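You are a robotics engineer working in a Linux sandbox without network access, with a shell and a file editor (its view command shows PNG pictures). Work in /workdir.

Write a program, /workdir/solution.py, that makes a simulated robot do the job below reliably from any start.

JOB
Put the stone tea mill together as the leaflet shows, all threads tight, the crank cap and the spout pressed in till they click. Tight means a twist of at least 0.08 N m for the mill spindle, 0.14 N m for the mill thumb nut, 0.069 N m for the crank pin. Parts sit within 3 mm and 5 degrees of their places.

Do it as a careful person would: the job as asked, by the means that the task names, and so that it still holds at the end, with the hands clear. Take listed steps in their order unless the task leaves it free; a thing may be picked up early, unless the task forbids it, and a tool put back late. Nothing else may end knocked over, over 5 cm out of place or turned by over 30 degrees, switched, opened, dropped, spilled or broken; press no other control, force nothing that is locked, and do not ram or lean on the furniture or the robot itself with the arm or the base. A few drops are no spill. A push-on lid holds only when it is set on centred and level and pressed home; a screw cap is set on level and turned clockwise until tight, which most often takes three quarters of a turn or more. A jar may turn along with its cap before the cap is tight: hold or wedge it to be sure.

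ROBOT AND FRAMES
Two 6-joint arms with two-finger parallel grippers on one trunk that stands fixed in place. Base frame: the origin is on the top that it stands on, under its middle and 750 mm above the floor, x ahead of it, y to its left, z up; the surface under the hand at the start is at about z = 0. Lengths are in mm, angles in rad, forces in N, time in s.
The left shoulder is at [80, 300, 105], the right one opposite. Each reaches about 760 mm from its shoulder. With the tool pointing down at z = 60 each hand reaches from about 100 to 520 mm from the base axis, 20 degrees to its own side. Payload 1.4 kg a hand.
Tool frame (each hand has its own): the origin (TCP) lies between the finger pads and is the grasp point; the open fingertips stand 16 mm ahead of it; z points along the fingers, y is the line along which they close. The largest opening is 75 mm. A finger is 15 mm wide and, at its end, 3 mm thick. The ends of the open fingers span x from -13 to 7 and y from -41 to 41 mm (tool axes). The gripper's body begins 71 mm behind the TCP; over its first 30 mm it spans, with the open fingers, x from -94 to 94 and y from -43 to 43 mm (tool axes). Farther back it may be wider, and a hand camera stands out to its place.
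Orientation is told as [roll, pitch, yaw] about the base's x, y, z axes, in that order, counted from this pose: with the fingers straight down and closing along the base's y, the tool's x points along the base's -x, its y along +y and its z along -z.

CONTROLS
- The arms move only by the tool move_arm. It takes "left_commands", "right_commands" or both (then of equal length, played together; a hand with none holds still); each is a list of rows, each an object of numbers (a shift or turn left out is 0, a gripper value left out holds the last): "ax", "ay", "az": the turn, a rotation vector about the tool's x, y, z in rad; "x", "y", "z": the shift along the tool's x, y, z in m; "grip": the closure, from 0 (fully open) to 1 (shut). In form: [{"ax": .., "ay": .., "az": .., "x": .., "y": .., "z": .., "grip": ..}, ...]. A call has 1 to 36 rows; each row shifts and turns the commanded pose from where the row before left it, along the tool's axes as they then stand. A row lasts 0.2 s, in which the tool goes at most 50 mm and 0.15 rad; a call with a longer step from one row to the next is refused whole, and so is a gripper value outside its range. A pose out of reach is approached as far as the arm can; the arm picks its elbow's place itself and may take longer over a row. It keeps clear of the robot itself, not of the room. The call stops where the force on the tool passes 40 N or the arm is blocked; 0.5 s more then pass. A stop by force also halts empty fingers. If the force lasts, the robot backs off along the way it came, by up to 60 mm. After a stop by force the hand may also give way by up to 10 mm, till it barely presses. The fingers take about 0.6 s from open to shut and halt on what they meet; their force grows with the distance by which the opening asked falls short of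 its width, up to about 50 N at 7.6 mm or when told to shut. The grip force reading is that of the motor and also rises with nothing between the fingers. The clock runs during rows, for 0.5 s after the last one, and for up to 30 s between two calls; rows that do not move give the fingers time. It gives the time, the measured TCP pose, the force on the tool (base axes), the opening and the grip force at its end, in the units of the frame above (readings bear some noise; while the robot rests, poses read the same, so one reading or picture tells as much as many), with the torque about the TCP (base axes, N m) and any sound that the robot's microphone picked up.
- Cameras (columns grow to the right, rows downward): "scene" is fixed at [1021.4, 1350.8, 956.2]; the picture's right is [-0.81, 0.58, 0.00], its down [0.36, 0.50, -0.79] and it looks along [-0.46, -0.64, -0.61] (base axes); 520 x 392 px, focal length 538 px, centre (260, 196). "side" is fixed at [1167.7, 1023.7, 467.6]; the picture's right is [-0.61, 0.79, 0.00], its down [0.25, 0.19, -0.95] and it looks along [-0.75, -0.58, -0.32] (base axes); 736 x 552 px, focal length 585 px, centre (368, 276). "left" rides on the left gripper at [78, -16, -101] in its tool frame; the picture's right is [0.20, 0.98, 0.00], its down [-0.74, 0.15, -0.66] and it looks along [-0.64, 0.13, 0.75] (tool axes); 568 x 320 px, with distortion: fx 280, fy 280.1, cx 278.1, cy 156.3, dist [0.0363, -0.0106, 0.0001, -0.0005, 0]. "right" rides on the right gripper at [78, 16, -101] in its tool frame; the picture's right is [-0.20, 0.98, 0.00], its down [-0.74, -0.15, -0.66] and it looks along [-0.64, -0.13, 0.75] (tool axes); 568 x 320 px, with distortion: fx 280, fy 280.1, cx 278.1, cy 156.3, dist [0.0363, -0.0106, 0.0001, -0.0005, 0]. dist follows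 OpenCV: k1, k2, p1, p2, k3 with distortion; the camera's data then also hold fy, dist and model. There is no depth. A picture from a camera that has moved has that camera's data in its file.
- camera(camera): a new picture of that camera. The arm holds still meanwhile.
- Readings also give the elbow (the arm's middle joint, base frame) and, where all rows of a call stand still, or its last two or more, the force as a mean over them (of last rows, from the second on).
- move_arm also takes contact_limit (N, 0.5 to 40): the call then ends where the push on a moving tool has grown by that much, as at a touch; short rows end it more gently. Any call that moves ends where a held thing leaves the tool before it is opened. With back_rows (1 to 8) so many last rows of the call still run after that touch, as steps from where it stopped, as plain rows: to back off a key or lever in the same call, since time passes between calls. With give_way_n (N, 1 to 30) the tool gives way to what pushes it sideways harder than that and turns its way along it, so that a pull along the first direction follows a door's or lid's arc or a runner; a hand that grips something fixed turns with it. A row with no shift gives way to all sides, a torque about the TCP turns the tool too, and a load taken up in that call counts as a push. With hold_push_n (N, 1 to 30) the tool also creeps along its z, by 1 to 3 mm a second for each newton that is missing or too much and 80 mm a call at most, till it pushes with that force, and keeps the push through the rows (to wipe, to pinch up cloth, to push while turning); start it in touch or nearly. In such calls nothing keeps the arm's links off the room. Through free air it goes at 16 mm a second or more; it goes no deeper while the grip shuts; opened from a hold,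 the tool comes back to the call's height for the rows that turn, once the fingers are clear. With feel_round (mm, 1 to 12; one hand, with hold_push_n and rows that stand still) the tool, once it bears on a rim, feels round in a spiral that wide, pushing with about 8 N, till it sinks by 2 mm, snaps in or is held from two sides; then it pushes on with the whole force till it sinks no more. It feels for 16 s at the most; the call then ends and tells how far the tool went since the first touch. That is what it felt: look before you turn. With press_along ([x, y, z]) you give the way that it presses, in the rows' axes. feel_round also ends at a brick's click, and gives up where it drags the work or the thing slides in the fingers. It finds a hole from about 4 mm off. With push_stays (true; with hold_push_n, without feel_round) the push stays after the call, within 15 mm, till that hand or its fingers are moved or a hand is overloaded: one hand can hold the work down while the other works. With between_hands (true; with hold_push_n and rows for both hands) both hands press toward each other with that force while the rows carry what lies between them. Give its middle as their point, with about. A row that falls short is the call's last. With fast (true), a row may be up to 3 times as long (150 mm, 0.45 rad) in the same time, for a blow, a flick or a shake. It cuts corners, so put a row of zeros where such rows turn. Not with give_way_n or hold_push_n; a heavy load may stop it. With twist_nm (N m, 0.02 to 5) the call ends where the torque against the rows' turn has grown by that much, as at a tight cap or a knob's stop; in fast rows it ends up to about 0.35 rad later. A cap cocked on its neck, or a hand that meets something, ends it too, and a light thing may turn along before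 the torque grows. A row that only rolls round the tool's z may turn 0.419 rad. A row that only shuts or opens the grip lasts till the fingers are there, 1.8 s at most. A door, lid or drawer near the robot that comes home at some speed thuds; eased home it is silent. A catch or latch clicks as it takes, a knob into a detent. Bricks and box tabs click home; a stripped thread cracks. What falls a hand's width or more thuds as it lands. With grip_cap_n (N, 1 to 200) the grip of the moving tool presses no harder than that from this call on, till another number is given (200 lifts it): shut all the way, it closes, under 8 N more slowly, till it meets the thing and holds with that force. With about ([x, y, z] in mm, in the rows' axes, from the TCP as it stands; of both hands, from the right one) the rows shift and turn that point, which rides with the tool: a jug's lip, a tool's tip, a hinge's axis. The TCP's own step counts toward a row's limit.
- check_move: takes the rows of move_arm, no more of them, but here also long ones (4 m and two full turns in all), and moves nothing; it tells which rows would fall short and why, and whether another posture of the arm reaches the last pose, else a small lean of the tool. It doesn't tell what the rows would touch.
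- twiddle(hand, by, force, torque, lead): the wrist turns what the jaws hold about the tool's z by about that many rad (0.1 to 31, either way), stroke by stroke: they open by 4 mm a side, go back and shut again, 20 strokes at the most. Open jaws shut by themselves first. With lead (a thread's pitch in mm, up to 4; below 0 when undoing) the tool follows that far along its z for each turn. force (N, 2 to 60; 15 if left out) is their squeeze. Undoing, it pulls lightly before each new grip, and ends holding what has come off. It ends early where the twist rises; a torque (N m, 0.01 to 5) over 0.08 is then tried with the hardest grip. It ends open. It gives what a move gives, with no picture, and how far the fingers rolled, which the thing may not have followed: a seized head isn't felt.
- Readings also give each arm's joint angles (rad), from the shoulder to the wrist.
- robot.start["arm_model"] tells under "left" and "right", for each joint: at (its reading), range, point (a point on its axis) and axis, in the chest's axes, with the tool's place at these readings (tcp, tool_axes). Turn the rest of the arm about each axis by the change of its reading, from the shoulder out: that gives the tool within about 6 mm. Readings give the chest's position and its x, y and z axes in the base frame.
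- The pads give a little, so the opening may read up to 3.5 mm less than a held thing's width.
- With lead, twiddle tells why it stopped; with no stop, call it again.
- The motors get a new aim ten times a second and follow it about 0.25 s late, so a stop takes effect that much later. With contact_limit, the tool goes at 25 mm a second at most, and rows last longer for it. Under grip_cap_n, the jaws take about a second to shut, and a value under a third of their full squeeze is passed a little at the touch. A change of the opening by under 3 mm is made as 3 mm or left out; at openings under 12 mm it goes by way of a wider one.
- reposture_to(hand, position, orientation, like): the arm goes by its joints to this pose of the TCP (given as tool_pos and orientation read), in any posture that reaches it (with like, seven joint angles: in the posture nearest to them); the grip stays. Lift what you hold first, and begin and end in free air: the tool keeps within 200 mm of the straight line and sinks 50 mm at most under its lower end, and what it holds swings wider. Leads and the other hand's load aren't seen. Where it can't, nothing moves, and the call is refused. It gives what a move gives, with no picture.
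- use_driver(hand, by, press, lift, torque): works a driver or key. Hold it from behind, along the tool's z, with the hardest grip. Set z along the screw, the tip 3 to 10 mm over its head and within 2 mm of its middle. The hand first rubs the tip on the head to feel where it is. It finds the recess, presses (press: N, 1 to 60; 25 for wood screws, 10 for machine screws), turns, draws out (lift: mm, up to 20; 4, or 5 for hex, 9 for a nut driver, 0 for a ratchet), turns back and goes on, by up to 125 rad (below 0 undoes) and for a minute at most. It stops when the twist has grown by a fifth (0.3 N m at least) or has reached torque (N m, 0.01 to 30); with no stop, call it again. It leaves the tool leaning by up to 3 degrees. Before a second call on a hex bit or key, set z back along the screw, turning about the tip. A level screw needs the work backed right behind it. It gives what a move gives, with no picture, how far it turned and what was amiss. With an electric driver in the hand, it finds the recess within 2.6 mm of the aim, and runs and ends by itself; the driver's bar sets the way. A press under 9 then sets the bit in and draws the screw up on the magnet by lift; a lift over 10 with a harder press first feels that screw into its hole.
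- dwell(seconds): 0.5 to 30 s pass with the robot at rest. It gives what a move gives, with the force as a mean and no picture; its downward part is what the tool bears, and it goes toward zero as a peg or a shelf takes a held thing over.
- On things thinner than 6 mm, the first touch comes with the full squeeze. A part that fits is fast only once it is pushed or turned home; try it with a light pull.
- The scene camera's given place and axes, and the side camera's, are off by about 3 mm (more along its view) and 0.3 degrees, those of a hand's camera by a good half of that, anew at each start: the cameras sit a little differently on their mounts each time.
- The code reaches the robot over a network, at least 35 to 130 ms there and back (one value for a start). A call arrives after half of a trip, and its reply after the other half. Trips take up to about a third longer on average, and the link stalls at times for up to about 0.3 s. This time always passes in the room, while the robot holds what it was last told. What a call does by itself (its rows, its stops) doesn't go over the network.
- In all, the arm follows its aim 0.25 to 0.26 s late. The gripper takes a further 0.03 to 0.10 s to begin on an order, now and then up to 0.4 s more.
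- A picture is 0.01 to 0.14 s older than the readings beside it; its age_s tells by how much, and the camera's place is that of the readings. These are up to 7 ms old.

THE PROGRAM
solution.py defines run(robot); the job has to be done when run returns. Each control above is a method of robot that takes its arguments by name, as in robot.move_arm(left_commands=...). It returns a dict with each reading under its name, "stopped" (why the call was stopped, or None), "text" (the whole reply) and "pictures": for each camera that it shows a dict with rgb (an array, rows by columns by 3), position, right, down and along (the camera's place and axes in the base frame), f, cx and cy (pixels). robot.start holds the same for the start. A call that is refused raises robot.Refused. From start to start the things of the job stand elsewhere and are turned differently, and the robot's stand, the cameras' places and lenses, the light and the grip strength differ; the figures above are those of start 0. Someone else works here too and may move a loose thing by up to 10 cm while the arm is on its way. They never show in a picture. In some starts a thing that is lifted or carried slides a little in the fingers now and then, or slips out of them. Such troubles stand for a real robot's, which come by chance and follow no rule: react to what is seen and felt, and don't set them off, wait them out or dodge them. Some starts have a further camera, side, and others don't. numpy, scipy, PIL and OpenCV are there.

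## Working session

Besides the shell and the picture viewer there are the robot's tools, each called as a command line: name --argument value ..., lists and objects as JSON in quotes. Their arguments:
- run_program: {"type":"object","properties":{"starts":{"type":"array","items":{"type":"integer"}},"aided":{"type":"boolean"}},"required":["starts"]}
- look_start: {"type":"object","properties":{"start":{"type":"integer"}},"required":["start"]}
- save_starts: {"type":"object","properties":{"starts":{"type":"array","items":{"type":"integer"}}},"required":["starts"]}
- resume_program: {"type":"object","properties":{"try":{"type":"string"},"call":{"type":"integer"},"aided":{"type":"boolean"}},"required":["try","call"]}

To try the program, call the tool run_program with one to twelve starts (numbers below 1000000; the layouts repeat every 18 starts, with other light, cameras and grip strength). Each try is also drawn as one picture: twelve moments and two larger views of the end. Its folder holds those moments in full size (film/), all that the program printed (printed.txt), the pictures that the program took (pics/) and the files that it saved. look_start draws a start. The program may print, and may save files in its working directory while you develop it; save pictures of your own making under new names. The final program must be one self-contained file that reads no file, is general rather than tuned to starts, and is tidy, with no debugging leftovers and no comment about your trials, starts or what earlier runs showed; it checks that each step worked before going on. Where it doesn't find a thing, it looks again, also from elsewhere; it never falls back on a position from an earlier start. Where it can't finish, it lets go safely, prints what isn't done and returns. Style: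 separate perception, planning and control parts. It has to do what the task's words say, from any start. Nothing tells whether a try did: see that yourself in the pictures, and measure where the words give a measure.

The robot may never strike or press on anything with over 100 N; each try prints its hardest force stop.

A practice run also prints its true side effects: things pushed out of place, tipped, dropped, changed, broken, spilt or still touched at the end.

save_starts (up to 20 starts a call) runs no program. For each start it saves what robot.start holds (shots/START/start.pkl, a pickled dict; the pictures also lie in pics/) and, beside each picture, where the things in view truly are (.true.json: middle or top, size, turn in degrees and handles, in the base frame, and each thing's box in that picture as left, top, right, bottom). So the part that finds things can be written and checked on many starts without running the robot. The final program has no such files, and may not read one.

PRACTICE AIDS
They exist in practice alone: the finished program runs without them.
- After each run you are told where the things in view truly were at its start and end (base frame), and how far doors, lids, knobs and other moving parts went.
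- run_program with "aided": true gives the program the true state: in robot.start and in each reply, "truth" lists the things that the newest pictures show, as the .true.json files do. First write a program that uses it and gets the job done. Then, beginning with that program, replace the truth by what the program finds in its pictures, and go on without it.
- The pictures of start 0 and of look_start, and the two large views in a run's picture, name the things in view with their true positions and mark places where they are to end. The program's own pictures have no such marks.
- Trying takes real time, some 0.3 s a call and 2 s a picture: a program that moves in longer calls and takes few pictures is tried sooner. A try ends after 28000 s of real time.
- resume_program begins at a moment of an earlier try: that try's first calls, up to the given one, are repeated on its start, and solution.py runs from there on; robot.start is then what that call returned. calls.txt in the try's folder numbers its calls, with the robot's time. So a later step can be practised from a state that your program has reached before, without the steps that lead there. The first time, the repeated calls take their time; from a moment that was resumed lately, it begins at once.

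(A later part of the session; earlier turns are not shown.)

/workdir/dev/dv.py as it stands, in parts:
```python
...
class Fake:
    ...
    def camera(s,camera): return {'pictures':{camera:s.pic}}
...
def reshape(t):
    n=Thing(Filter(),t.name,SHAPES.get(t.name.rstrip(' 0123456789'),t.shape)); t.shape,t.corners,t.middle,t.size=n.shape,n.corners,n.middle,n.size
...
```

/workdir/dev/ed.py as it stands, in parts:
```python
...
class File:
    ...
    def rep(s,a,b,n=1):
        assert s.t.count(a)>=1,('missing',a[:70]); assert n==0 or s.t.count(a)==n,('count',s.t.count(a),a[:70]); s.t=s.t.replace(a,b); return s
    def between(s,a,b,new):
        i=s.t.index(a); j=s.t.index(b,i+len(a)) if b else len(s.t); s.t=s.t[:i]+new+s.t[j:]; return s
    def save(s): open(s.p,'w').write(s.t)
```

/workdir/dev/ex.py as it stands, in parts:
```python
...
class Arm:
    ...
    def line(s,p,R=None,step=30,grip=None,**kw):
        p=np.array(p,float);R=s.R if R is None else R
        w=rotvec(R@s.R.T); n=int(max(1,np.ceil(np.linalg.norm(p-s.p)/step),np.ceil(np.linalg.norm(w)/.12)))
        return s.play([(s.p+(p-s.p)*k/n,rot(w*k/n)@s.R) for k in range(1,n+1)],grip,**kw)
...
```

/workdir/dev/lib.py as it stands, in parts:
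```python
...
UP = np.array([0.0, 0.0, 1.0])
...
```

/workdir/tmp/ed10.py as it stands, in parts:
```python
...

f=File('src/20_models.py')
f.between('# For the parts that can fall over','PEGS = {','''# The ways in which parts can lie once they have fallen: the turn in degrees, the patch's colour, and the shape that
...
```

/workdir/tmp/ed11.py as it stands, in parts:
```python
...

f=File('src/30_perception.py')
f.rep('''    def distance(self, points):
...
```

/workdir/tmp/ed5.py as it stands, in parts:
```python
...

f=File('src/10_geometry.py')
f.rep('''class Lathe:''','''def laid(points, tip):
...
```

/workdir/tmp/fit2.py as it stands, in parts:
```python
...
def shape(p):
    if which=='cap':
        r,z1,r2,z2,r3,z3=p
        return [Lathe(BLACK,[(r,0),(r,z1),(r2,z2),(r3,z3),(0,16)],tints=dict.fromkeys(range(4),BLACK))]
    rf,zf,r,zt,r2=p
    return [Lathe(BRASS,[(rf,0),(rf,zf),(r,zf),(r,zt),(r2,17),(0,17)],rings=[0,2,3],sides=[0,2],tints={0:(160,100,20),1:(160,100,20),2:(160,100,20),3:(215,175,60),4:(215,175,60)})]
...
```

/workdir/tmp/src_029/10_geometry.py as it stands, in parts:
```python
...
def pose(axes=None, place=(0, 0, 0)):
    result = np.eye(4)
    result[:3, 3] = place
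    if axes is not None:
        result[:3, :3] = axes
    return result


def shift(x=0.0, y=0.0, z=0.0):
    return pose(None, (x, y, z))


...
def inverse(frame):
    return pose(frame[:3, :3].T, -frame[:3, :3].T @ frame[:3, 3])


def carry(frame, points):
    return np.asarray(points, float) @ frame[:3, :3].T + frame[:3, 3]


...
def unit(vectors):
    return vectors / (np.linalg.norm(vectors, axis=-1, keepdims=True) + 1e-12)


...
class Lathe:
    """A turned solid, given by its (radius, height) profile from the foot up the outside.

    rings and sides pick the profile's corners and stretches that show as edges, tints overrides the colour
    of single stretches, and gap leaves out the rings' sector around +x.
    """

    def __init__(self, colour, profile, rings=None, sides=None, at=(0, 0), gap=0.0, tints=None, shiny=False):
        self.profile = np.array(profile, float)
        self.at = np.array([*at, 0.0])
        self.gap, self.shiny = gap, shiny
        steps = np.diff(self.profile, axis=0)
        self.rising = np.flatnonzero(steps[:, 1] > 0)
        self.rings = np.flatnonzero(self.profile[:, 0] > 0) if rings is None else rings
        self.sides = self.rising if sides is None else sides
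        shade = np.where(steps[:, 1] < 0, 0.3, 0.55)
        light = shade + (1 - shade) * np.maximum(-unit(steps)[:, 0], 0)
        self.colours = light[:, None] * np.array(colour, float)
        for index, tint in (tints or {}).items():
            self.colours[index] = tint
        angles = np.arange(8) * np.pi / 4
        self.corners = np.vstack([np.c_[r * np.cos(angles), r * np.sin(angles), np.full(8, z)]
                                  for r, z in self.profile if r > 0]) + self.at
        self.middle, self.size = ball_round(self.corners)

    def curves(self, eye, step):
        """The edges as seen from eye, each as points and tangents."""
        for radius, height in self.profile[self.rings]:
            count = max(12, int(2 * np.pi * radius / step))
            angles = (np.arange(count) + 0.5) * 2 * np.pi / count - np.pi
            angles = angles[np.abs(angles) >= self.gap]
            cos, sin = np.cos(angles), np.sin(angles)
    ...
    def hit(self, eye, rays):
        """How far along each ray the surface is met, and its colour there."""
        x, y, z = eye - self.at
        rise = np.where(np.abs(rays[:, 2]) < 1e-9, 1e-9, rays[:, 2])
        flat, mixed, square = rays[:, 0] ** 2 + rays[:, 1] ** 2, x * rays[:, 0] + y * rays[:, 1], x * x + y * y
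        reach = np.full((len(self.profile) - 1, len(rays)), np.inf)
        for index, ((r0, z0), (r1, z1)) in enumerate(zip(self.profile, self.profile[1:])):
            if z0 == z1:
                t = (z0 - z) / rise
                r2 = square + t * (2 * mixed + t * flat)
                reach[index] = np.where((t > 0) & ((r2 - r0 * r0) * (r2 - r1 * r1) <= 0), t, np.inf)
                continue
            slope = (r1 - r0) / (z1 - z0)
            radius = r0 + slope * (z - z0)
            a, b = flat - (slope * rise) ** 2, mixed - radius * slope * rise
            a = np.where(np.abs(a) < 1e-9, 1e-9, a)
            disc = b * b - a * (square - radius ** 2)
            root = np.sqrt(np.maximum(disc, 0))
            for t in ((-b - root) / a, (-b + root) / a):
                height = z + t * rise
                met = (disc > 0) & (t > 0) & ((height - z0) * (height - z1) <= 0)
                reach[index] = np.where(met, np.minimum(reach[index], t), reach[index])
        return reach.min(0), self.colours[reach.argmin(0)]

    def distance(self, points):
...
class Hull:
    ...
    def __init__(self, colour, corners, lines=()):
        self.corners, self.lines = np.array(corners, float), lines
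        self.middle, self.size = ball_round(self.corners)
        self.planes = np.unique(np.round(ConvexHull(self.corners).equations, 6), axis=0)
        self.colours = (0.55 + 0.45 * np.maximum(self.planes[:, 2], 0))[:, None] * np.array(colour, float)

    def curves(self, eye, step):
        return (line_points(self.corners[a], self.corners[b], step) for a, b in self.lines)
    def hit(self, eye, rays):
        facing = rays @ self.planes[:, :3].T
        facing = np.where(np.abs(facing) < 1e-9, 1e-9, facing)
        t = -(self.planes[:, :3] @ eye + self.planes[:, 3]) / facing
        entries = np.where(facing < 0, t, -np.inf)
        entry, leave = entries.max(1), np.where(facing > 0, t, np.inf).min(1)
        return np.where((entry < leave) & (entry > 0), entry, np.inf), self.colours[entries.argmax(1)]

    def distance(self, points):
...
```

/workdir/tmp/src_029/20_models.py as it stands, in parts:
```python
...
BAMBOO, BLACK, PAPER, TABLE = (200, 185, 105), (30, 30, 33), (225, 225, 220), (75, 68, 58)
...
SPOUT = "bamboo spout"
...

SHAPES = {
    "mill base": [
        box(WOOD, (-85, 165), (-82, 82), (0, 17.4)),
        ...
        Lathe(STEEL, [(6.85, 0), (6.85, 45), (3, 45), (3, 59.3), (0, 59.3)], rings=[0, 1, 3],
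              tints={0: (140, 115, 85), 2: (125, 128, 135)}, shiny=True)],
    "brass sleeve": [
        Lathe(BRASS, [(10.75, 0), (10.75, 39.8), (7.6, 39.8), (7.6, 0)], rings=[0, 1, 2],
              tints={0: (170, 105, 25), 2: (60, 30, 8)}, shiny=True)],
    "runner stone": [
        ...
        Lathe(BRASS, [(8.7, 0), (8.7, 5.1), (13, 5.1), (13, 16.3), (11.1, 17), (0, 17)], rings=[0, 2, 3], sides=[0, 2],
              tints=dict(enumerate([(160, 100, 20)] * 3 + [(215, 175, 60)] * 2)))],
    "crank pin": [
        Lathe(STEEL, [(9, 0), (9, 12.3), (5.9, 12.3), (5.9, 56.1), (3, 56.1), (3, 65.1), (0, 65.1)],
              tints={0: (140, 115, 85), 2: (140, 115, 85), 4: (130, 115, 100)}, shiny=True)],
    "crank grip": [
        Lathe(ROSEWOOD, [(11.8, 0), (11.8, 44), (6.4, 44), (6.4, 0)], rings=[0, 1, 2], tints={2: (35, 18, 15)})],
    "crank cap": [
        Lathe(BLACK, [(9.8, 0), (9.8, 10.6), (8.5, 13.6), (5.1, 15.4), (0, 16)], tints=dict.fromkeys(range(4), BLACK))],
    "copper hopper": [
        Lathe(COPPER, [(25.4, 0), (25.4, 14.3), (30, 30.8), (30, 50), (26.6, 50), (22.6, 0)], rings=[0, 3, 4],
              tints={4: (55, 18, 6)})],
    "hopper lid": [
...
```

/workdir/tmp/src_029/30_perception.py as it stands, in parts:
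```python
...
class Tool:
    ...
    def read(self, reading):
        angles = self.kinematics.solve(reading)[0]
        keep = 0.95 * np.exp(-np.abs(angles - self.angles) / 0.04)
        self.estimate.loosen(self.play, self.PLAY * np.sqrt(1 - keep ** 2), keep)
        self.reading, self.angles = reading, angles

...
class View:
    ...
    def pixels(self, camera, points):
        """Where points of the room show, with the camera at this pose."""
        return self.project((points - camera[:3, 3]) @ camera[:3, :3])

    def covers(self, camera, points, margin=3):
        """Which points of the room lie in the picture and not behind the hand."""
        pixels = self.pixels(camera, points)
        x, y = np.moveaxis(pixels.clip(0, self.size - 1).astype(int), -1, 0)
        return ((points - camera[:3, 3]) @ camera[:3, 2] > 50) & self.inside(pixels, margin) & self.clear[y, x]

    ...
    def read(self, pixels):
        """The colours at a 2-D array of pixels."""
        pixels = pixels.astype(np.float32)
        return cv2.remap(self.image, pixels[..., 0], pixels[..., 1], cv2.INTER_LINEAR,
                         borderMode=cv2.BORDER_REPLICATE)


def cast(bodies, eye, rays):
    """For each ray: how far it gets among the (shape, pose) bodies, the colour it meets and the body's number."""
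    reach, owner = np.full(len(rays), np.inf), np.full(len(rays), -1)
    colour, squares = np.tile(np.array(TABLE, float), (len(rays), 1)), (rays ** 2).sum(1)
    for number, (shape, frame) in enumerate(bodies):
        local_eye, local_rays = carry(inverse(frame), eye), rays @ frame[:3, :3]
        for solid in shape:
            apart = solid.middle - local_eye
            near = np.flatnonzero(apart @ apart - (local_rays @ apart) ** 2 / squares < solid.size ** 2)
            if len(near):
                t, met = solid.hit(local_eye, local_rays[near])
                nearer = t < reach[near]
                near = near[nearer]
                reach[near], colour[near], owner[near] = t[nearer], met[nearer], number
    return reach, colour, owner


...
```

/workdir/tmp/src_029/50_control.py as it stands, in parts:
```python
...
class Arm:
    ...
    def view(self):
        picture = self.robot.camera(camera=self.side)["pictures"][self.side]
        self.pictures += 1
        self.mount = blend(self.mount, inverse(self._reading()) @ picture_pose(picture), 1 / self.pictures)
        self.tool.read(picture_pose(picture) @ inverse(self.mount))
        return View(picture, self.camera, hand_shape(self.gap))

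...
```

```bash
cd /workdir; cat tmp/v1.py tmp/v3.py; cat dev/rp.py; cat dev/dv.py | head -80; cat dev/events.py; cat dev/drops.py
```

```text
import sys; sys.path.insert(0,'/workdir/dev'); sys.path.insert(0,'/workdir/tmp')
from u2 import *
CASES={'nut0':('029_start0',82,310,(404,314,18)),'cap0':('029_start0',82,562,(417,366,12)),'nut4':('029_start4',83,323,(371,444,11)),'cap4':('029_start4',341,555,(640,566,10)),
'cap5':('029_start5',99,356,(386,467,10)),'cap8':('029_start8',126,243,(146,-23,8)),'cap9':('029_start9',288,425,(338,435,10)),'cap11':('029_start11',461,610,(200,-72,10)),'cap12':('029_start12',164,284,(130,-152,10)),
'sleeve1':('029_start1',168,332,(315,64,8)),'sleeve13':('029_start13',301,422,(271,-11,-1)),'grip7':('029_start7',240,344,(306,131,9)),'grip13':('029_start13',160,234,(285,-425,11)),'pin12':('029_start12',423,480,(243,13,23)),
'spout1':('029_start1',333,463,(328,-324,3)),'spout3':('029_start3',290,631,(301,23,11)),'spout8':('029_start8',525,628,(406,236,9))}
if __name__=='__main__':
    ims=[]
    for k in sys.argv[1:]:
        c=crops(*CASES[k],half=36,most=6,scale=3); c+= [np.zeros((216,216,3),np.uint8)]*(6-len(c)); ims+=c
    cv2.imwrite('/workdir/tmp/a.png',tile(ims,6))
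import sys; sys.path.insert(0,'/workdir/dev')
from ev2 import *
ims=[]
for key in sys.argv[1:]:
    run=CASES[key][0]; vs=views(key)
    for d,n,q in vs:
        sc,v=dump(run,n); C=v.camera.pose; c=v.pixels(C,q); h=26*v.focal[0]/((q-C[:3,3])@C[:3,2]); S=170
        M=np.array([[2*h/S,0,c[0]-h],[0,2*h/S,c[1]-h]]); im=cv2.warpAffine(v.rgb[:,:,::-1].copy(),M,(S,S),flags=cv2.INTER_CUBIC|cv2.WARP_INVERSE_MAP)
        m=np.median(im[40:-40,40:-40]); im=(255*np.tanh(im/m*.55)).astype(np.uint8)
        el=np.degrees(np.arcsin((C[2,3]-q[2])/d)); cv2.putText(im,f'{key} {n} d{d:.0f} e{el:.0f}',(2,12),0,.38,(0,255,255),1); ims.append(im)
    ims+=[np.zeros((170,170,3),np.uint8)]*(8-len(vs))
cv2.imwrite('/workdir/tmp/a.png',tile(ims,8))
"""replay the finder on dumps"""
from dv import *
class FakeTool:
    def __init__(s,k,a): s.kinematics,s.angles=k,a
_r=Fake(0); KIN=[Kinematics(_r.start,s) for s in('left','right')]
def renew(sc):
    for t in sc.things.values():
        n=Thing(Filter(),t.name,SHAPES[t.name]); t.shape,t.corners,t.middle,t.size,t.outline,t.rests=n.shape,n.corners,n.middle,n.size,n.outline,n.rests
        if not hasattr(t,'anchor'): t.anchor=None
def finder(sc,v):
    tools=[FakeTool(k,k.solve(arm_pose(type('A',(),dict(kinematics=k)),20*DEG,290,330,50*DEG))[0]) for k in KIN]
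    if v.hand:
        T=v.camera.parent; T.load=getattr(T,'load',0.); tools[int(T.kinematics.base[1]<0)]=T
    return Finder(sc,tools)
def matches(run,n,name,anchor):
    sc,v=dump(run,n); renew(sc); F=finder(sc,v); t=sc[name]; t.trust=0; t.anchor=np.array(anchor,float); out=[]
    for k,rest in enumerate(t.rests):
        for s,fr,c in F._matches(v,t,rest,None): out.append((round(s,2),k,carry(fr,t.middle).round(),bool(c)))
    return sorted(out,key=lambda a:-a[0]),sc,v
"""dev helpers around lib"""
import sys,pickle,glob,json,time,re,os
from dataclasses import replace
from lib import *
np.set_printoptions(precision=2,suppress=True,linewidth=170)
def nat(s): return [int(t) if t.isdigit() else t for t in re.split(r'(\d+)',s)]
HEIGHT={'mill base':110,'peg board':20,'mill spindle':59.3,'brass sleeve':40,'runner stone':46,'mill thumb nut':17,'crank pin':65,'crank grip':44,'crank cap':16,'copper hopper':50,'hopper lid':33,'powder bowl':34,'powder sieve':18,'bamboo spout':18,'paper cup':146,'other paper cup':146,'leaflet':265}
def true_pose(t):
    T=upright(*t['centre'],np.radians(t['yaw']))@shift(z=-HEIGHT[t['name']]/2)
    return T@shift({'mill base':-40,'runner stone':22.5}.get(t['name'],0))
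def shot_truth(k):
    T={}
    for f in glob.glob(f'/workdir/shots/{k}/pics/*.true.json'):
        for t in json.load(open(f))['things']:
            if t['name']=='paper cup' and 'paper cup' in T and T['paper cup']['centre']!=t['centre']: T['other paper cup']=t
            else: T[t['name']]=t
    if 'leaflet' not in T and k in LEAF: T['leaflet']=dict(name='leaflet',centre=[*LEAF[k][:2],133],yaw=LEAF[k][2])
    return T
LEAF={0:(-59,641,89),3:(-22,643,89),4:(-96,640,90),5:(-107,679,89),6:(-106,712,89),7:(704,-436,-91),9:(-96,640,90),14:(42,628,94)}
def seed(scene,truth,sig=1.0,noise=0,rng=None):
    for n,t in truth.items():
        if n in SHAPES and n not in PEGS:
            T=true_pose(t); T[2,3]=0
            if noise: T[:2,3]+=rng.normal(0,noise,2)
            scene[n].put(None,T,spread(max(sig,noise),.3,.002,.015 if n in('mill base','peg board','runner stone','bamboo spout','leaflet') else 0)); scene[n].trust=2
    for n,p in PEGS.items(): scene[n].put(scene['peg board'],shift(*p),spread(.4,.1,.005,0))
def overlay(scene,view,things=None,scale=2,label='',gamma=.8,crop=None):
    things=[t for t in scene.things.values() if t.known] if things is None else things
    im=cv2.resize((255*(view.rgb[:,:,::-1]/255.)**gamma).astype(np.uint8),None,fx=scale,fy=scale,interpolation=cv2.INTER_CUBIC)
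    for t,e in scene.edges(view,things).items():
        if len(e)==0: continue
        m,c=e.measure(view,.45)
        for u,ok in zip(e.pixels,(c>0)&(np.abs(m)<.9)):
            cv2.circle(im,tuple(np.round(((u+.5)*scale-.5)*16).astype(int).tolist()),13,(0,255,0) if ok else (0,0,255),-1,cv2.LINE_AA,4)
    if crop: im=im[int(crop[1]*scale):int(crop[3]*scale),int(crop[0]*scale):int(crop[2]*scale)].copy()
    cv2.putText(im,label,(4,16),0,.5,(0,255,255),1); return im
def tile(ims,cols):
    h=max(i.shape[0] for i in ims);w=max(i.shape[1] for i in ims)
    ims=[cv2.copyMakeBorder(i,0,h-i.shape[0],0,w-i.shape[1],0) for i in ims]
    while len(ims)%cols: ims.append(np.zeros_like(ims[0]))
    return np.vstack([np.hstack(ims[i:i+cols]) for i in range(0,len(ims),cols)])
class Fake:
    def __init__(s,k): s.start=pickle.load(open(f'/workdir/shots/{k}/start.pkl','rb'))
    def camera(s,camera): return {'pictures':{camera:s.pic}}
def short(sh): return ' '.join('%s=%.2f'%(t.name.split()[-1],v) for t,v in sh.items())
def dpose(A,B):
    D=inverse(A)@B; return np.r_[D[:3,3],turn_vector(D[:3,:3])/DEG]
def reshape(t):
    n=Thing(Filter(),t.name,SHAPES.get(t.name.rstrip(' 0123456789'),t.shape)); t.shape,t.corners,t.middle,t.size=n.shape,n.corners,n.middle,n.size
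def upgrade(sc):
    for n in SHAPES:
        if n not in sc.things:
            sc.things[n]=Thing(sc.estimate,n,SHAPES[n])
            if n=='crank': sc[n].put(sc['runner stone'],np.eye(4),np.zeros(6))
    for t in sc.things.values(): reshape(t)
def dump(run,n):
    sc,cam,hand,rgb,focal,centre,lens=pickle.load(open(f'/workdir/runs/{run}/d/{n:04d}.pkl','rb'))
    return sc,View(dict(rgb=rgb,f=focal[0],fy=focal[1],cx=centre[0]+.5,cy=centre[1]+.5,dist=lens),cam,hand)
def replay(s):
    """survey of run 013: job, truth and a generator of views"""
    st,rec,truth=pickle.load(open(f'/workdir/runs/013_start{s}/survey.pkl','rb'))
    r=Fake(s%18); r.start=st; job=Assembly(r)
    def views():
        for side,rep,p in rec:
            if side=='scene':
                cam=Frame(job.scene.estimate); cam.put(None,picture_pose(p),spread(3,5,.005,.005)); yield side,View(p,cam)
            else:
                a=job.arms[side=='right']; a.reply=rep; r.pic=p; yield side,a.view()
    return job,truth,views()
SURVEYS=(18,19,21,22,23,24,25,26,27,30,31,32)
"""drop events of the stress runs: (run, part, first call, last call, true centre)"""
from rp import *
import ast
FULL={s.name.split()[-1]:s.name for s in STEPS}
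def events(pattern='029_*'):
    out=[]
    for d in sorted(glob.glob(f'/workdir/runs/{pattern}'),key=nat):
        L=open(d+'/log.txt').read().split('\n'); run=os.path.basename(d); cur=None
        for l in L:
            m=re.match(r'DROPPED (.*) row \d+ call (\d+)',l)
            if m: cur=dict(run=run,name=m[1],lo=int(m[2]),hi=None,p=None,scans=[],looks=[],ok=False); out.append(cur); continue
            if not cur: continue
            m=re.match(r'(TRUTH|END) (\w+) call (\d+) (\(\[.*?\], .*?\))',l)
            if m and cur['p'] is None: cur['p'],cur['yaw']=ast.literal_eval(m[4])[:2]
            m=re.match(r' *(\d+) +scan ',l)
            if m: cur['scans'].append(int(m[1]))
            m=re.match(r' *(\d+) +need ',l)
            if m: cur['looks'].append(int(m[1]))
            if 'pick.close' in l: cur['ok']=True; cur=None
            elif l.startswith('END'): cur=None
    return out
if __name__=='__main__':
    for e in events(sys.argv[1] if len(sys.argv)>1 else '029_*'): print(e['run'][4:],e['name'].split()[-1],e['lo'],e['p'],'scans',len(e['scans']),'looks',len(e['looks']),'' if e['ok'] else 'FAILED')
import sys; sys.path.insert(0,'/workdir/dev')
from harness import *
import harness
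BY={s.name.split()[-1]:s for s in STEPS}
ORDER='nut nut cap cap spout grip pin sleeve spout spindle hopper lid'.split()
AT={'mill spindle':(0,0,100),'brass sleeve':(0,0,100),'mill thumb nut':(0,0,147.5),'crank pin':(-80.6,0,126),'crank grip':(-80.6,0,138),'crank cap':(-80.6,0,183),'copper hopper':(0,0,131.6),'hopper lid':(0,0,175),SPOUT:(60,0,130)}
class Done(Exception): pass
def tr(job,name,tag='TRUTH'):
    t=job.robot.truth.get(name); th=job.scene[name]
    log(tag,name.split()[-1],'call',job.robot.n,t and (t['centre'],t.get('yaw')),'est',f1(carry(th.pose,th.middle),0),'tilt %.0f trust %d'%(tilt_of(th.pose)/DEG,th.trust),show=tag=='END')
def run(robot):
    job=fresh(robot); k=start_number(); rng=np.random.default_rng(k); job.PATIENCE=7; todo=[0]
    job.planner.seat=lambda st: upright(*carry(job.mill.pose,AT[st.name]),yaw_of(job.mill.pose)+(st.name==SPOUT)*G.get('yaw',0))
    def set_on(st,arm,landing):
        th=job.scene[st.name]; th.haunts=[h for h in th.haunts if h[0].name=='peg board']
        if not todo[0]:
            job.put_down(st,arm,job.planner.put_aside(st,arm)); raise Done()
        todo[0]-=1; goal=job.planner.seat(st)@shift(z=st.clear)@landing@inverse(th.local); arm.resync()
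        for stops in job.planner.room(arm).route(arm.pose,goal,arm.gap):
            c=arm.joint_path(stops,26); row=int(min(rng.integers(1,8),len(c)-3)); row=max(row,0)
            arm.attempt(c[:row+4],{row:min(arm.gap+10,75)}); arm.close(st.force); log('DROPPED',st.name,'row',row,'call',job.robot.n,show=True)
            raise Trouble('dropped')
        raise Blocked('no way')
    job.set_on=set_on
    bring=job.bring
    def bring2(st): tr(job,st.name); return bring(st)
    job.bring=bring2
    with suppress(Trouble): job.finder.scan(View(robot.start["pictures"]["scene"], job.overhead))
    begin(job)
    s=(k*5)%len(ORDER) if k%2 else 0; order=ORDER[s:]+ORDER[:s]
    for n,g in itertools.groupby(order):
        if job.robot.n>520: break
        st=replace(BY[n],prepare=''); G['step']=st; todo[0]=len(list(g)); log('=====',n)
        if n=='spout':
            G['yaw']=min((min(job.planner._landing_costs(job.planner.room(a),st,job.planner._holds(st)[0]).min() for a in job.arms),y) for y in np.arange(0,6.2,.785) if G.update(yaw=y) is None)[1]
        try: r=harness._fit(job,st); log('FAILED',n,r,show=True)
        except Done: pass
        tr(job,st.name,'END')
        job.leave()
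```

```bash
cd /workdir; OMP_NUM_THREADS=1 python3 tmp/v3.py cap0 cap3 cap5 cap8 cap9 cap11 cap12 nut0 2>&1 | tail -3
```

```text
(no output)
```

View /workdir/tmp/a.png

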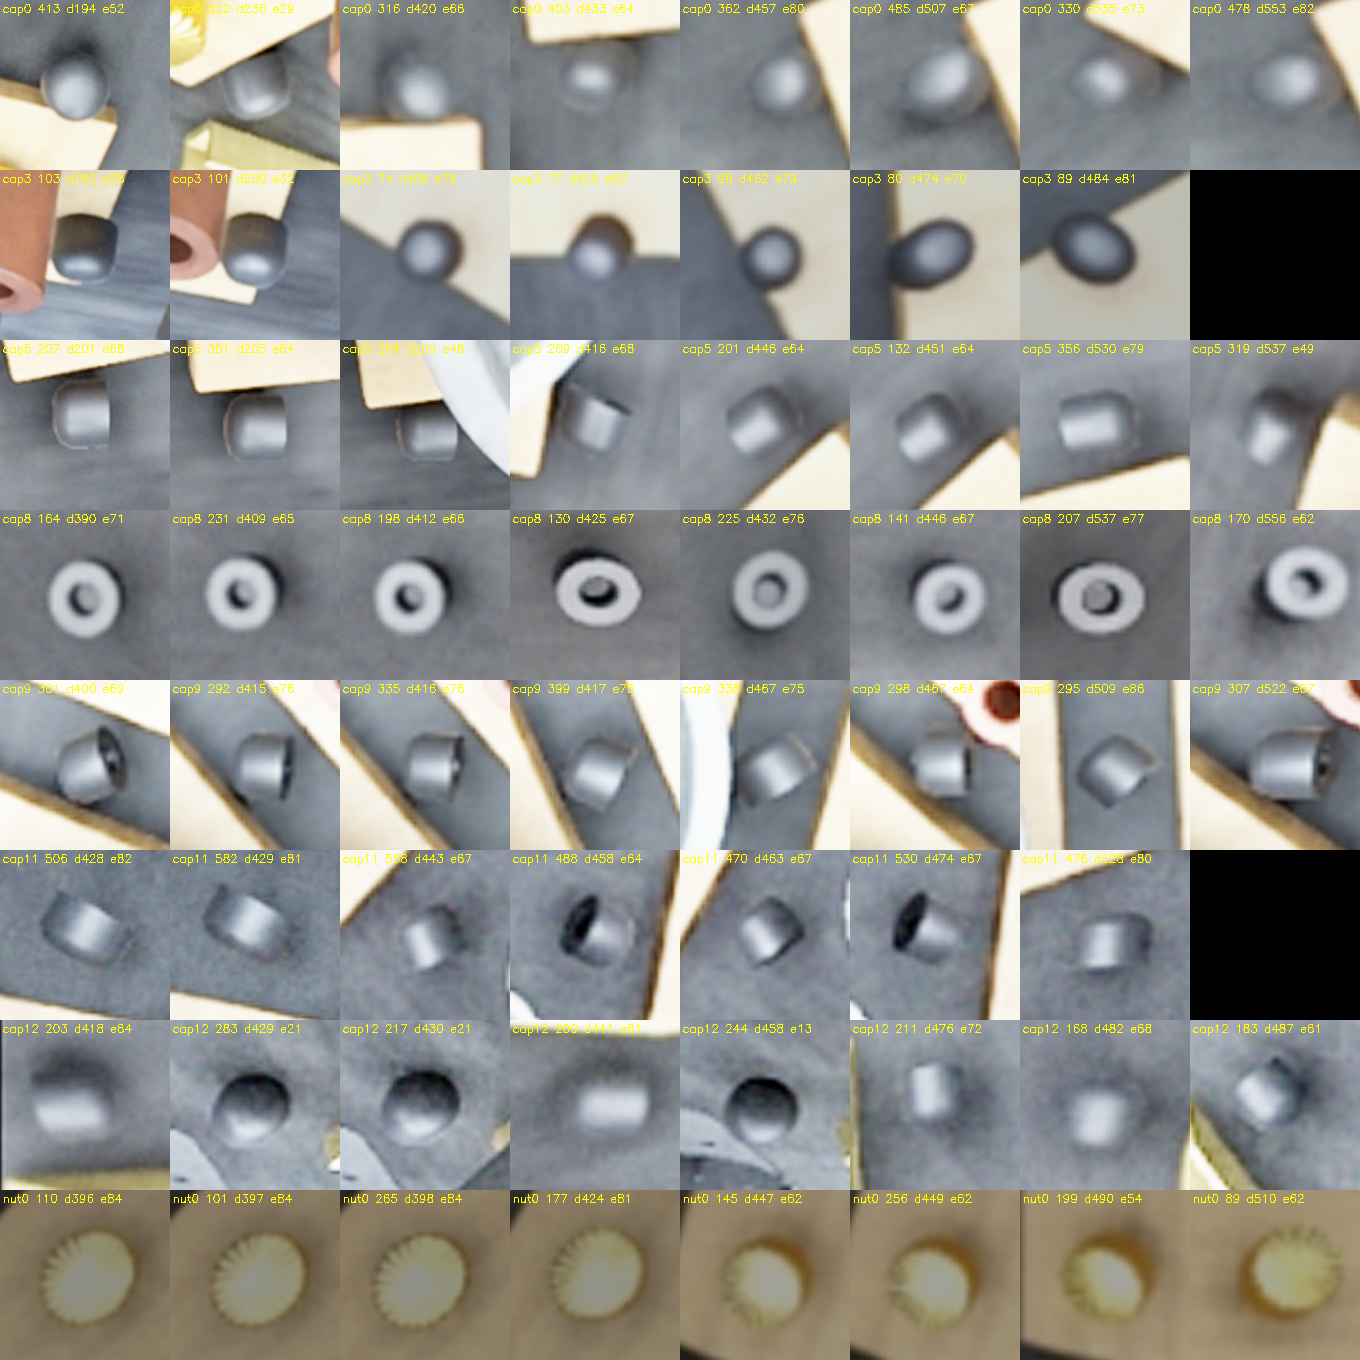

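```bash
cd /workdir; OMP_NUM_THREADS=1 python3 tmp/v3.py nut4 nut2 sleeve1 sleeve7 grip7 pin5 pin12 spout3 2>&1 | tail -3; python3 dev/events.py | awk '{printf "%s; ", $0} END{print ""}' | sed 's/scans/s/g; s/looks/l/g; s/start//g'
```

```text
0 nut 81 [404.0, 314.0, 18.0] s 64 l 2 FAILED; 1 grip 41 [252.0, 111.0, 32.0] s 1 l 2 ; 1 pin 80 [229.0, 142.0, 17.0] s 5 l 3 ; 1 sleeve 167 [315.0, 64.0, 8.0] s 48 l 1 FAILED; 1 spindle 495 [334.0, 121.0, 40.0] s 2 l 2 ; 2 nut 56 [169.0, 115.0, 18.0] s 1 l 2 ; 2 nut 96 [165.0, 92.0, 18.0] s 4 l 4 ; 2 cap 155 [127.0, 59.0, 18.0] s 1 l 2 ; 2 cap 173 [127.0, 58.0, 18.0] s 1 l 2 ; 2 grip 241 [195.0, 53.0, 32.0] s 1 l 2 ; 2 pin 279 [222.0, 76.0, 43.0] s 3 l 2 ; 2 sleeve 342 [266.0, 52.0, 32.0] s 1 l 2 ; 2 spindle 419 [265.0, 113.0, 40.0] s 1 l 2 ; 2 hopper 469 [355.0, -342.0, 25.0] s 6 l 2 ; 2 lid 524 [345.0, -466.0, 17.0] s 1 l 2 ; 3 cap 69 [395.0, 330.0, 18.0] s 9 l 2 ; 3 spout 133 [429.0, 472.0, 9.0] s 1 l 2 ; 3 grip 174 [343.0, 306.0, 32.0] s 1 l 2 ; 3 pin 213 [345.0, 237.0, 43.0] s 1 l 2 ; 3 sleeve 251 [274.0, 303.0, 30.0] s 1 l 2 ; 3 spout 289 [180.0, 141.0, 9.0] s 18 l 2 ; 4 nut 48 [402.0, 378.0, 18.0] s 6 l 2 ; 4 nut 82 [371.0, 444.0, 11.0] s 60 l 7 FAILED; 4 cap 340 [640.0, 566.0, 10.0] s 61 l 2 FAILED; 5 nut 41 [401.0, 338.0, 18.0] s 6 l 2 ; 5 cap 98 [386.0, 467.0, 10.0] s 68 l 3 FAILED; 5 spout 378 [470.0, 547.0, 9.0] s 2 l 2 ; 5 grip 419 [335.0, 416.0, 32.0] s 1 l 2 ; 5 pin 459 [299.0, 312.0, 17.0] s 4 l 7 ; 7 lid 39 [429.0, -551.0, 17.0] s 1 l 2 ; 7 nut 77 [202.0, -129.0, 18.0] s 1 l 2 ; 7 nut 95 [202.0, -128.0, 18.0] s 1 l 2 ; 7 cap 134 [262.0, -162.0, 18.0] s 1 l 2 ; 7 cap 152 [270.0, -159.0, 18.0] s 1 l 2 ; 7 spout 190 [189.0, -484.0, 9.0] s 5 l 3 ; 7 pin 365 [284.0, -157.0, 43.0] s 6 l 2 ; 7 sleeve 420 [415.0, -172.0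, 11.0] s 13 l 2 ; 8 nut 32 [218.0, 89.0, 18.0] s 6 l 2 ; 8 nut 68 [217.0, 88.0, 18.0] s 1 l 2 ; 8 cap 107 [202.0, 52.0, 18.0] s 1 l 2 ; 8 cap 125 [146.0, -23.0, 8.0] s 34 l 1 FAILED; 8 spout 312 [330.0, -357.0, 9.0] s 2 l 2 ; 8 grip 354 [262.0, 76.0, 22.0] s 2 l 2 ; 8 pin 437 [266.0, 92.0, 43.0] s 2 l 2 ; 8 sleeve 482 [327.0, 9.0, 30.0] s 1 l 2 ; 8 spout 524 [418.0, 138.0, 9.0] s 7 l 2 ; 9 spindle 91 [270.0, 321.0, 40.0] s 1 l 2 ; 9 hopper 129 [172.0, 653.0, 29.0] s 1 l 2 ; 9 lid 191 [160.0, 893.0, 17.0] s 1 l 2 ; 9 nut 229 [406.0, 319.0, 18.0] s 1 l 2 ; 9 nut 247 [406.0, 319.0, 18.0] s 1 l 2 ; 9 cap 287 [338.0, 435.0, 10.0] s 39 l 0 FAILED; 9 spout 469 [476.0, 591.0, 9.0] s 1 l 3 ; 11 sleeve 63 [319.0, -187.0, 30.0] s 1 l 2 ; 11 spout 101 [185.0, -436.0, 9.0] s 1 l 2 ; 11 spindle 139 [334.0, -158.0, 40.0] s 4 l 2 ; 11 hopper 188 [570.0, -462.0, 28.0] s 1 l 2 ; 11 lid 340 [442.0, -667.0, 17.0] s 1 l 2 ; 11 nut 383 [186.0, -128.0, 18.0] s 2 l 2 ; 11 nut 404 [195.0, -137.0, 18.0] s 1 l 2 ; 11 cap 442 [195.0, -120.0, 18.0] s 1 l 2 ; 11 cap 460 [200.0, -72.0, 10.0] s 41 l 0 FAILED; 12 nut 79 [171.0, 48.0, 18.0] s 2 l 2 ; 12 nut 100 [170.0, 49.0, 18.0] s 2 l 2 ; 12 cap 145 [198.0, -18.0, 18.0] s 1 l 2 ; 12 cap 163 [130.0, -152.0, 10.0] s 30 l 5 FAILED; 12 spout 324 [403.0, 92.0, 9.0] s 1 l 2 ; 12 grip 384 [244.0, -10.0, 32.0] s 1 l 2 ; 12 pin 422 [243.0, 13.0, 23.0] s 8 l 6 FAILED; 12 sleeve 506 [311.0, -4.0, 30.0] s 1 l 2 ; 13 grip 67 [234.0, 60.0, 22.0] s 1 l 2 ; 13 pin 259 [230.0, 51.0, 43.0] s 2 l 2 ; 13 sleeve 300 [271.0, -11.0, -1.0] s 36 l 0 FAILED; 13 spout 496 [366.0, 28.0, 9.0] s 2 l 2 ; 
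```

View /workdir/tmp/a.png

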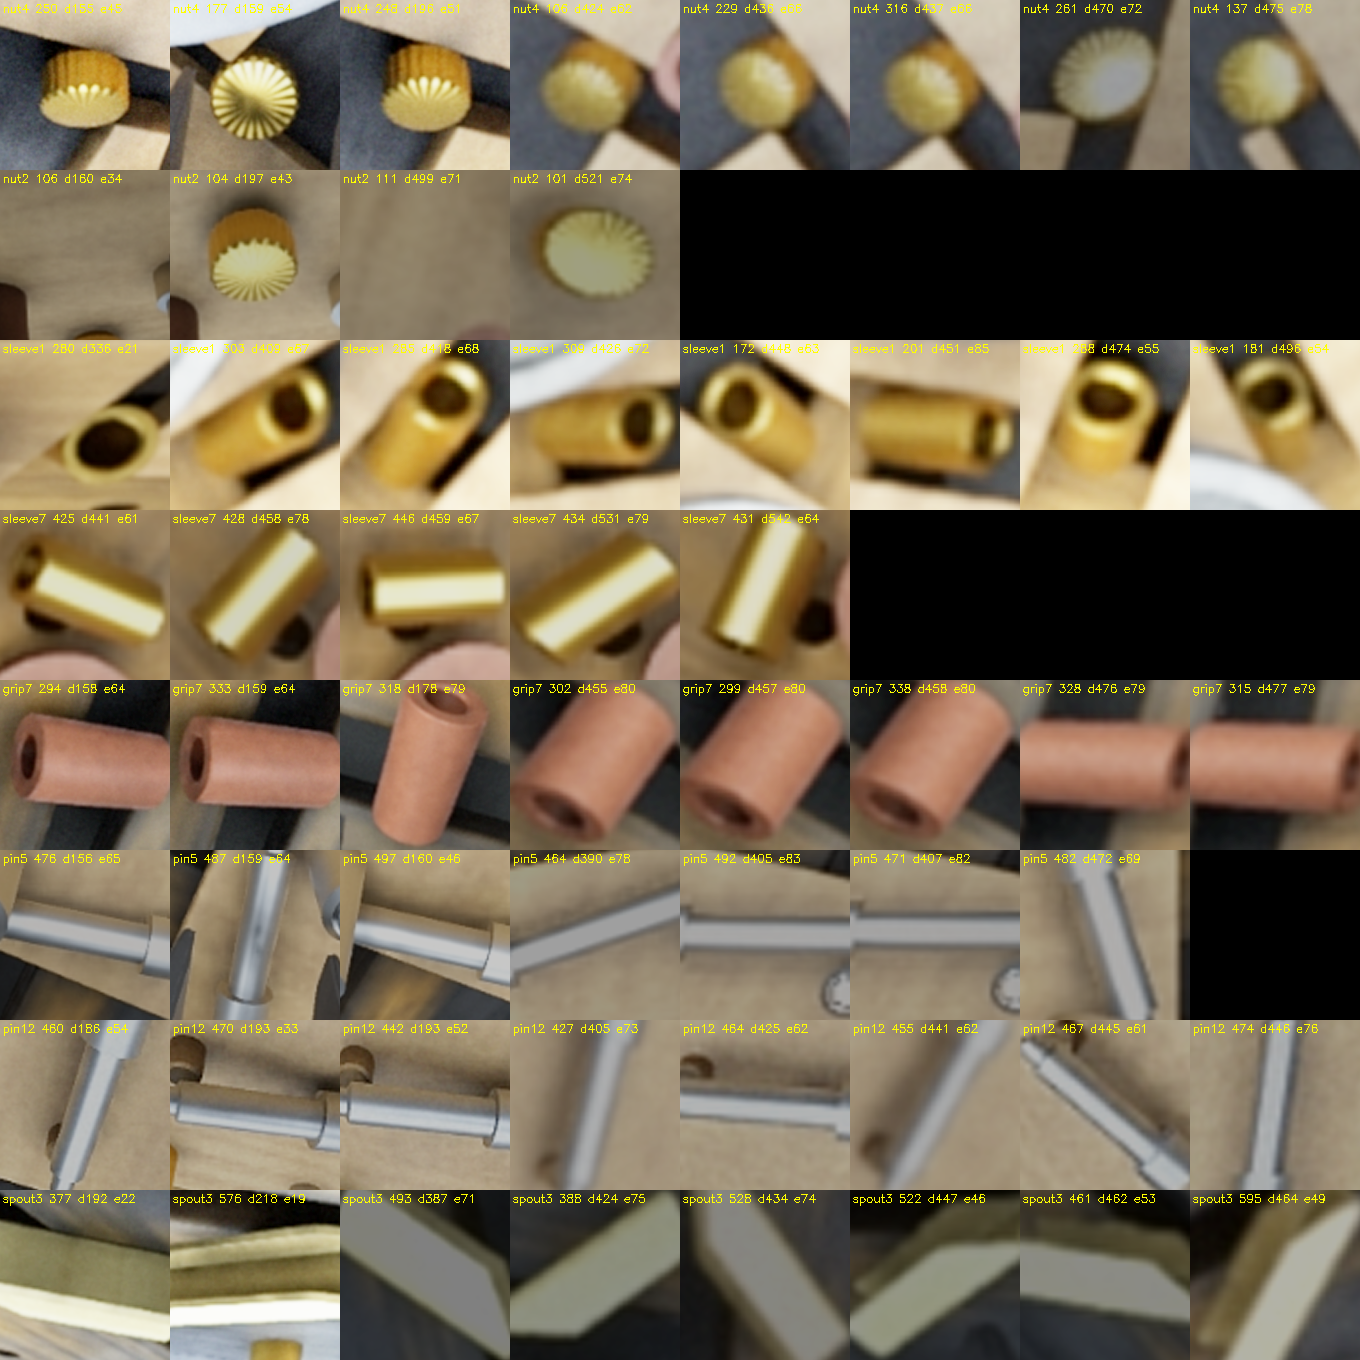

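```bash
cd /workdir; cat dev/ed.py; cat > tmp/e1.py <<'E'
import sys; sys.path.insert(0,'/workdir/dev')
from ed import File
f=File('src/10_geometry.py')
f.rep('''    rings and sides pick the profile's corners and stretches that show as edges, tints overrides the colour
    of single stretches, and gap leaves out the rings' sector around +x.
    """

    def __init__(self, colour, profile, rings=None, sides=None, at=(0, 0), gap=0.0, tints=None, shiny=False):
        self.profile = np.array(profile, float)
        self.at = np.array([*at, 0.0])
        self.gap, self.shiny = gap, shiny
        steps = np.diff(self.profile, axis=0)
        self.rising = np.flatnonzero(steps[:, 1] > 0)
        self.rings = np.flatnonzero(self.profile[:, 0] > 0) if rings is None else rings
        self.sides = self.rising if sides is None else sides
        shade = np.where(steps[:, 1] < 0, 0.3, 0.55)
        light = shade + (1 - shade) * np.maximum(-unit(steps)[:, 0], 0)
        self.colours = light[:, None] * np.array(colour, float)
        for index, tint in (tints or {}).items():
            self.colours[index] = tint
        angles = np.arange(8) * np.pi / 4
        self.corners = np.vstack([np.c_[r * np.cos(angles), r * np.sin(angles), np.full(8, z)]
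                                  for r, z in self.profile if r > 0]) + self.at
''','''    rings and sides pick the profile's corners and stretches that show as edges, tints overrides the colour
    of single stretches, and gap leaves out the rings' sector around +x. under leads the profile back to its start.
    """

    def __init__(self, colour, profile, rings=None, sides=None, at=(0, 0), gap=0.0, tints=None, shiny=False, under=()):
        self.profile = np.array([*profile, *under], float)
        self.at = np.array([*at, 0.0])
        self.gap, self.shiny = gap, shiny
        self.slants = unit(np.diff(self.profile, axis=0))
        self.rising, self.hollow = np.flatnonzero(self.slants[:, 1] > 0), self.slants[:, 1] < 0
        self.rings = np.flatnonzero(np.array(profile)[:, 0] > 0) if rings is None else rings
        self.sides = self.rising if sides is None else sides
        shade = np.where(self.hollow, 0.3, 0.55)
        light = shade + (1 - shade) * np.maximum(-self.slants[:, 0], 0)
        self.colours = light[:, None] * np.array(colour, float)
        for index, tint in (tints or {}).items():
            self.colours[index] = tint
        angles = np.arange(8) * np.pi / 4
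        self.corners = np.vstack([np.c_[r * np.cos(angles), r * np.sin(angles), np.full(8, z)]
                                  for r, z in profile if r > 0]) + self.at
''')
f.rep('''"""How far along each ray the surface is met, and its colour there."""''','''"""How far along each ray the surface is met, and on which face."""''')
f.rep('''        return reach.min(0), self.colours[reach.argmin(0)]
''','''        return reach.min(0), reach.argmin(0)

    def normals(self, points, faces):
        return self.slants[faces, 1:] * unit((points - self.at) * (1, 1, 0)) - self.slants[faces, :1] * UP
''')
f.rep('''np.maximum(self.planes[:, 2], 0))[:, None] * np.array(colour, float)
''','''np.maximum(self.planes[:, 2], 0))[:, None] * np.array(colour, float)
        self.hollow = np.zeros(len(self.planes), bool)
''')
f.rep('''entry, np.inf), self.colours[entries.argmax(1)]
''','''entry, np.inf), entries.argmax(1)

    def normals(self, _points, faces):
        return self.planes[faces, :3]
''')
f.save()
f=File('src/30_perception.py')
f.rep('''                t, met = solid.hit(local_eye, local_rays[near])''','''                t, faces = solid.hit(local_eye, local_rays[near])''')
f.rep('''t[nearer], met[nearer], number''','''t[nearer], solid.colours[faces[nearer]], number''')
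f.save()
f=File('src/20_models.py')
f.rep('''tints={0: (140, 115, 85), 2: (125, 128, 135)}, shiny=True)],''','''tints={0: (140, 115, 85), 2: (125, 128, 135)}, shiny=True, under=blind(2.2, 11, 6.85))],''')
f.rep('''tints={0: (170, 105, 25), 2: (60, 30, 8)}, shiny=True)],''','''tints={0: (170, 105, 25), 2: (60, 30, 8)}, shiny=True, under=[(10.75, 0)])],''')
f.rep('''[(215, 175, 60)] * 2)))],''','''[(215, 175, 60)] * 2)), under=blind(4.2, 12, 8.7))],''')
f.rep('''4: (130, 115, 100)}, shiny=True)],''','''4: (130, 115, 100)}, shiny=True, under=blind(2.2, 10, 9))],''')
f.rep('''tints={2: (35, 18, 15)})],''','''tints={2: (35, 18, 15)},
              under=[(11.8, 0)])],''')
f.rep('''(0, 16)], tints=dict.fromkeys(range(4), BLACK))],''','''(0, 16)], tints=dict.fromkeys(range(4), BLACK),
              under=blind(3.8, 8, 9.8))],''')
f.rep('''tints={4: (55, 18, 6)})],''','''tints={4: (55, 18, 6)}, under=[(25.4, 0)])],''')
f.rep('''SHAPES = {
''','''def blind(radius, depth, foot):
    """The profile of an underside with a blind hole."""
    return [(0, depth), (radius, depth), (radius, 0), (foot, 0)]


SHAPES = {
''')
f.save()
E
python3 tmp/e1.py
cat > src/33_portraits.py <<'E'
SILVERY = ((55, 58, 64), (160, 160, 160), (0.5, 0.5, 0.45))
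GOLDEN = ((120, 85, 15), (125, 140, 130), (0.4, 0.25, 0.05))
FINISHES = {
    "mill spindle": SILVERY, "crank pin": SILVERY, "brass sleeve": GOLDEN, "mill thumb nut": GOLDEN,
    "crank grip": ((185, 115, 95), (10, 15, 15), (0, 0, 0)), "crank cap": ((30, 30, 33), (55, 58, 65), (0.1, 0.1, 0.1)),
    "copper hopper": ((110, 50, 20), (125, 115, 85), (0.35, 0.2, 0.1)), SPOUT: ((195, 185, 120), (10, 15, 20), (0, 0, 0))}


def tint(colours):
    """Redness, greenness and brightness, on a scale on which the exposure is a mere shift."""
    red, green, blue = np.moveaxis(np.log(np.asarray(colours, np.float32) + 10), -1, 0)
    return np.stack([red - blue, green - (red + blue) / 2, (red + green + blue) / 3], -1)


def blur(image, width):
    return cv2.GaussianBlur(np.asarray(image, np.float32), (0, 0), width)


def lighting(shape, frame, eye, rays):
    """For each ray: whether it meets the shape, and how much diffuse light, mirrored sky and mirrored ground
    comes back along it."""
    eye, rays, up = carry(inverse(frame), eye), rays @ frame[:3, :3], frame[2, :3]
    reach, lights = np.full(len(rays), np.inf), np.zeros((len(rays), 4))
    for solid in shape:
        t, faces = solid.hit(eye, rays)
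        met = np.flatnonzero(t < reach)
        normals = solid.normals(eye + t[met, None] * rays[met], faces[met])
        rise = (rays[met] - 2 * (rays[met] * normals).sum(1)[:, None] * normals) @ up
        shares = np.c_[0.55 + 0.45 * np.maximum(normals @ up, -0.4), (rise - 0.15) / 0.55, (0.1 - rise) / 0.4]
        shade = np.where(solid.hollow[faces[met]], 0.3, 1)
        reach[met], lights[met] = t[met], np.c_[np.ones(len(met)), shares.clip(0, 1) * shade[:, None]]
    return lights


class Portraits:
    """Compares a picture with how a loose part would look in it, highlights and all, near the line of sight
    to a place. Both are taken on a grid that faces the camera."""

    def __init__(self, view, thing, place, reach):
        """reach: by how many millimetres the part may lie off that line."""
        camera, self.thing = view.camera.pose, thing
        self.eye, self.place, self.step = camera[:3, 3], place, max(1.1, thing.size / 24)
        along = unit(place - self.eye)
        right = unit(np.cross(camera[:3, 1], along))
        self.axes, self.reach = self.step * np.array([np.cross(along, right), right]), int(reach / self.step)
        half = int(thing.size / self.step) + 5 + self.reach
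        grid = place + np.moveaxis(np.mgrid[-half:half + 1, -half:half + 1], 0, -1) @ self.axes
        self.inner = (slice(self.reach, 2 * half + 1 - self.reach),) * 2
        self.rays = unit(grid[self.inner] - self.eye)
        self.softness = np.hypot(0.5, 1.1 * np.linalg.norm(place - self.eye) / view.focal[0] / self.step)
        self.seen, self.covered = view.read(view.pixels(camera, grid)), view.covers(camera, grid)
        self.slopes = [slope * self.covered[..., None] for slope in self._slopes(blur(self.seen, 0.5))]
        self.energy = sum((slope ** 2).sum(-1) for slope in self.slopes)

    @staticmethod
    def _slopes(image):
        """The colour gradients along both axes, with the strong ones levelled."""
        tints = tint(image) * np.float32((0.6, 1, 1))
        slopes = [cv2.Sobel(tints, cv2.CV_32F, *order, scale=1 / 8) for order in ((1, 0), (0, 1))]
        size = np.sqrt(sum((slope ** 2).sum(-1, keepdims=True) for slope in slopes) + 0.05 ** 2)
        return [slope / size for slope in slopes]

    def paint(self, axes):
        """The part, so turned, in front of what lies round the place, and the share of each pixel that it fills."""
        frame = pose(axes, self.place - axes @ self.thing.middle)
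        lights = lighting(self.thing.shape, frame, self.eye, self.rays.reshape(-1, 3)).reshape(*self.rays.shape[:2], 4)
        filled, diffuse, sky, ground = np.split(lights, 4, -1)
        matte, gloss, mirror = np.array(FINISHES[self.thing.name], float)
        outside = (blur(filled, 1.5) < 0.05) * self.covered[self.inner] + 1e-4
        behind = blur(self.seen[self.inner] * outside[..., None], 3) / blur(outside, 3)[..., None]
        self.lights, self.behind = lights, behind
        return (blur(diffuse * matte + sky * gloss + (1 - filled + ground * mirror) * behind, self.softness),
                blur(filled, self.softness))

    def match(self, axes):
        """The best likeness (up to 1) of the part, so turned, and where its middle is then."""
        image, filled = self.paint(axes)
        slopes, weights = self._slopes(image), np.minimum(5 * filled, 1)
        shared = sum(cv2.matchTemplate(seen, slope * weights[..., None], cv2.TM_CCORR)
                     for seen, slope in zip(self.slopes, slopes))
        own = sum((slope ** 2).sum(-1) * weights for slope in slopes).sum()
        scores = 2 * shared / (cv2.matchTemplate(self.energy, weights, cv2.TM_CCORR) + own)
        peak = np.maximum(scores - scores.max() + 0.08, 0)
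        offset = (np.indices(scores.shape) * peak).sum((1, 2)) / peak.sum() - self.reach
        return scores.max(), self.place + offset @ self.axes
E
python3 - <<'E'
import sys; sys.path.insert(0,'/workdir/dev')
from ed import File
f=File('/workdir/src/35_finding.py')
f.between('def tint(colours):','def likeness','')
f.save()
E
head -8 src/35_finding.py; ./build.sh
```

```text
"""tiny editing helpers"""
class File:
    def __init__(s,p): s.p='/workdir/'+p; s.t=open(s.p).read()
    def rep(s,a,b,n=1):
        assert s.t.count(a)>=1,('missing',a[:70]); assert n==0 or s.t.count(a)==n,('count',s.t.count(a),a[:70]); s.t=s.t.replace(a,b); return s
    def between(s,a,b,new):
        i=s.t.index(a); j=s.t.index(b,i+len(a)) if b else len(s.t); s.t=s.t[:i]+new+s.t[j:]; return s
    def save(s): open(s.p,'w').write(s.t)
def tint(colours):
    """Redness, greenness and brightness, on a scale on which the exposure is a mere shift."""
    red, green, blue = np.moveaxis(np.log(np.asarray(colours, np.float32) + 10), -1, 0)
    return np.stack([red - blue, green - (red + blue) / 2, (red + green + blue) / 3], -1)


def likeness(colours, wanted):
    wanted = tint(wanted)Traceback (most recent call last):
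  File "<stdin>", line 3, in <module>
  File "/workdir/dev/ed.py", line 3, in __init__
    def __init__(s,p): s.p='/workdir/'+p; s.t=open(s.p).read()
                                              ~~~~^^^^^
FileNotFoundError: [Errno 2] No such file or directory: '/workdir//workdir/src/35_finding.py'
```

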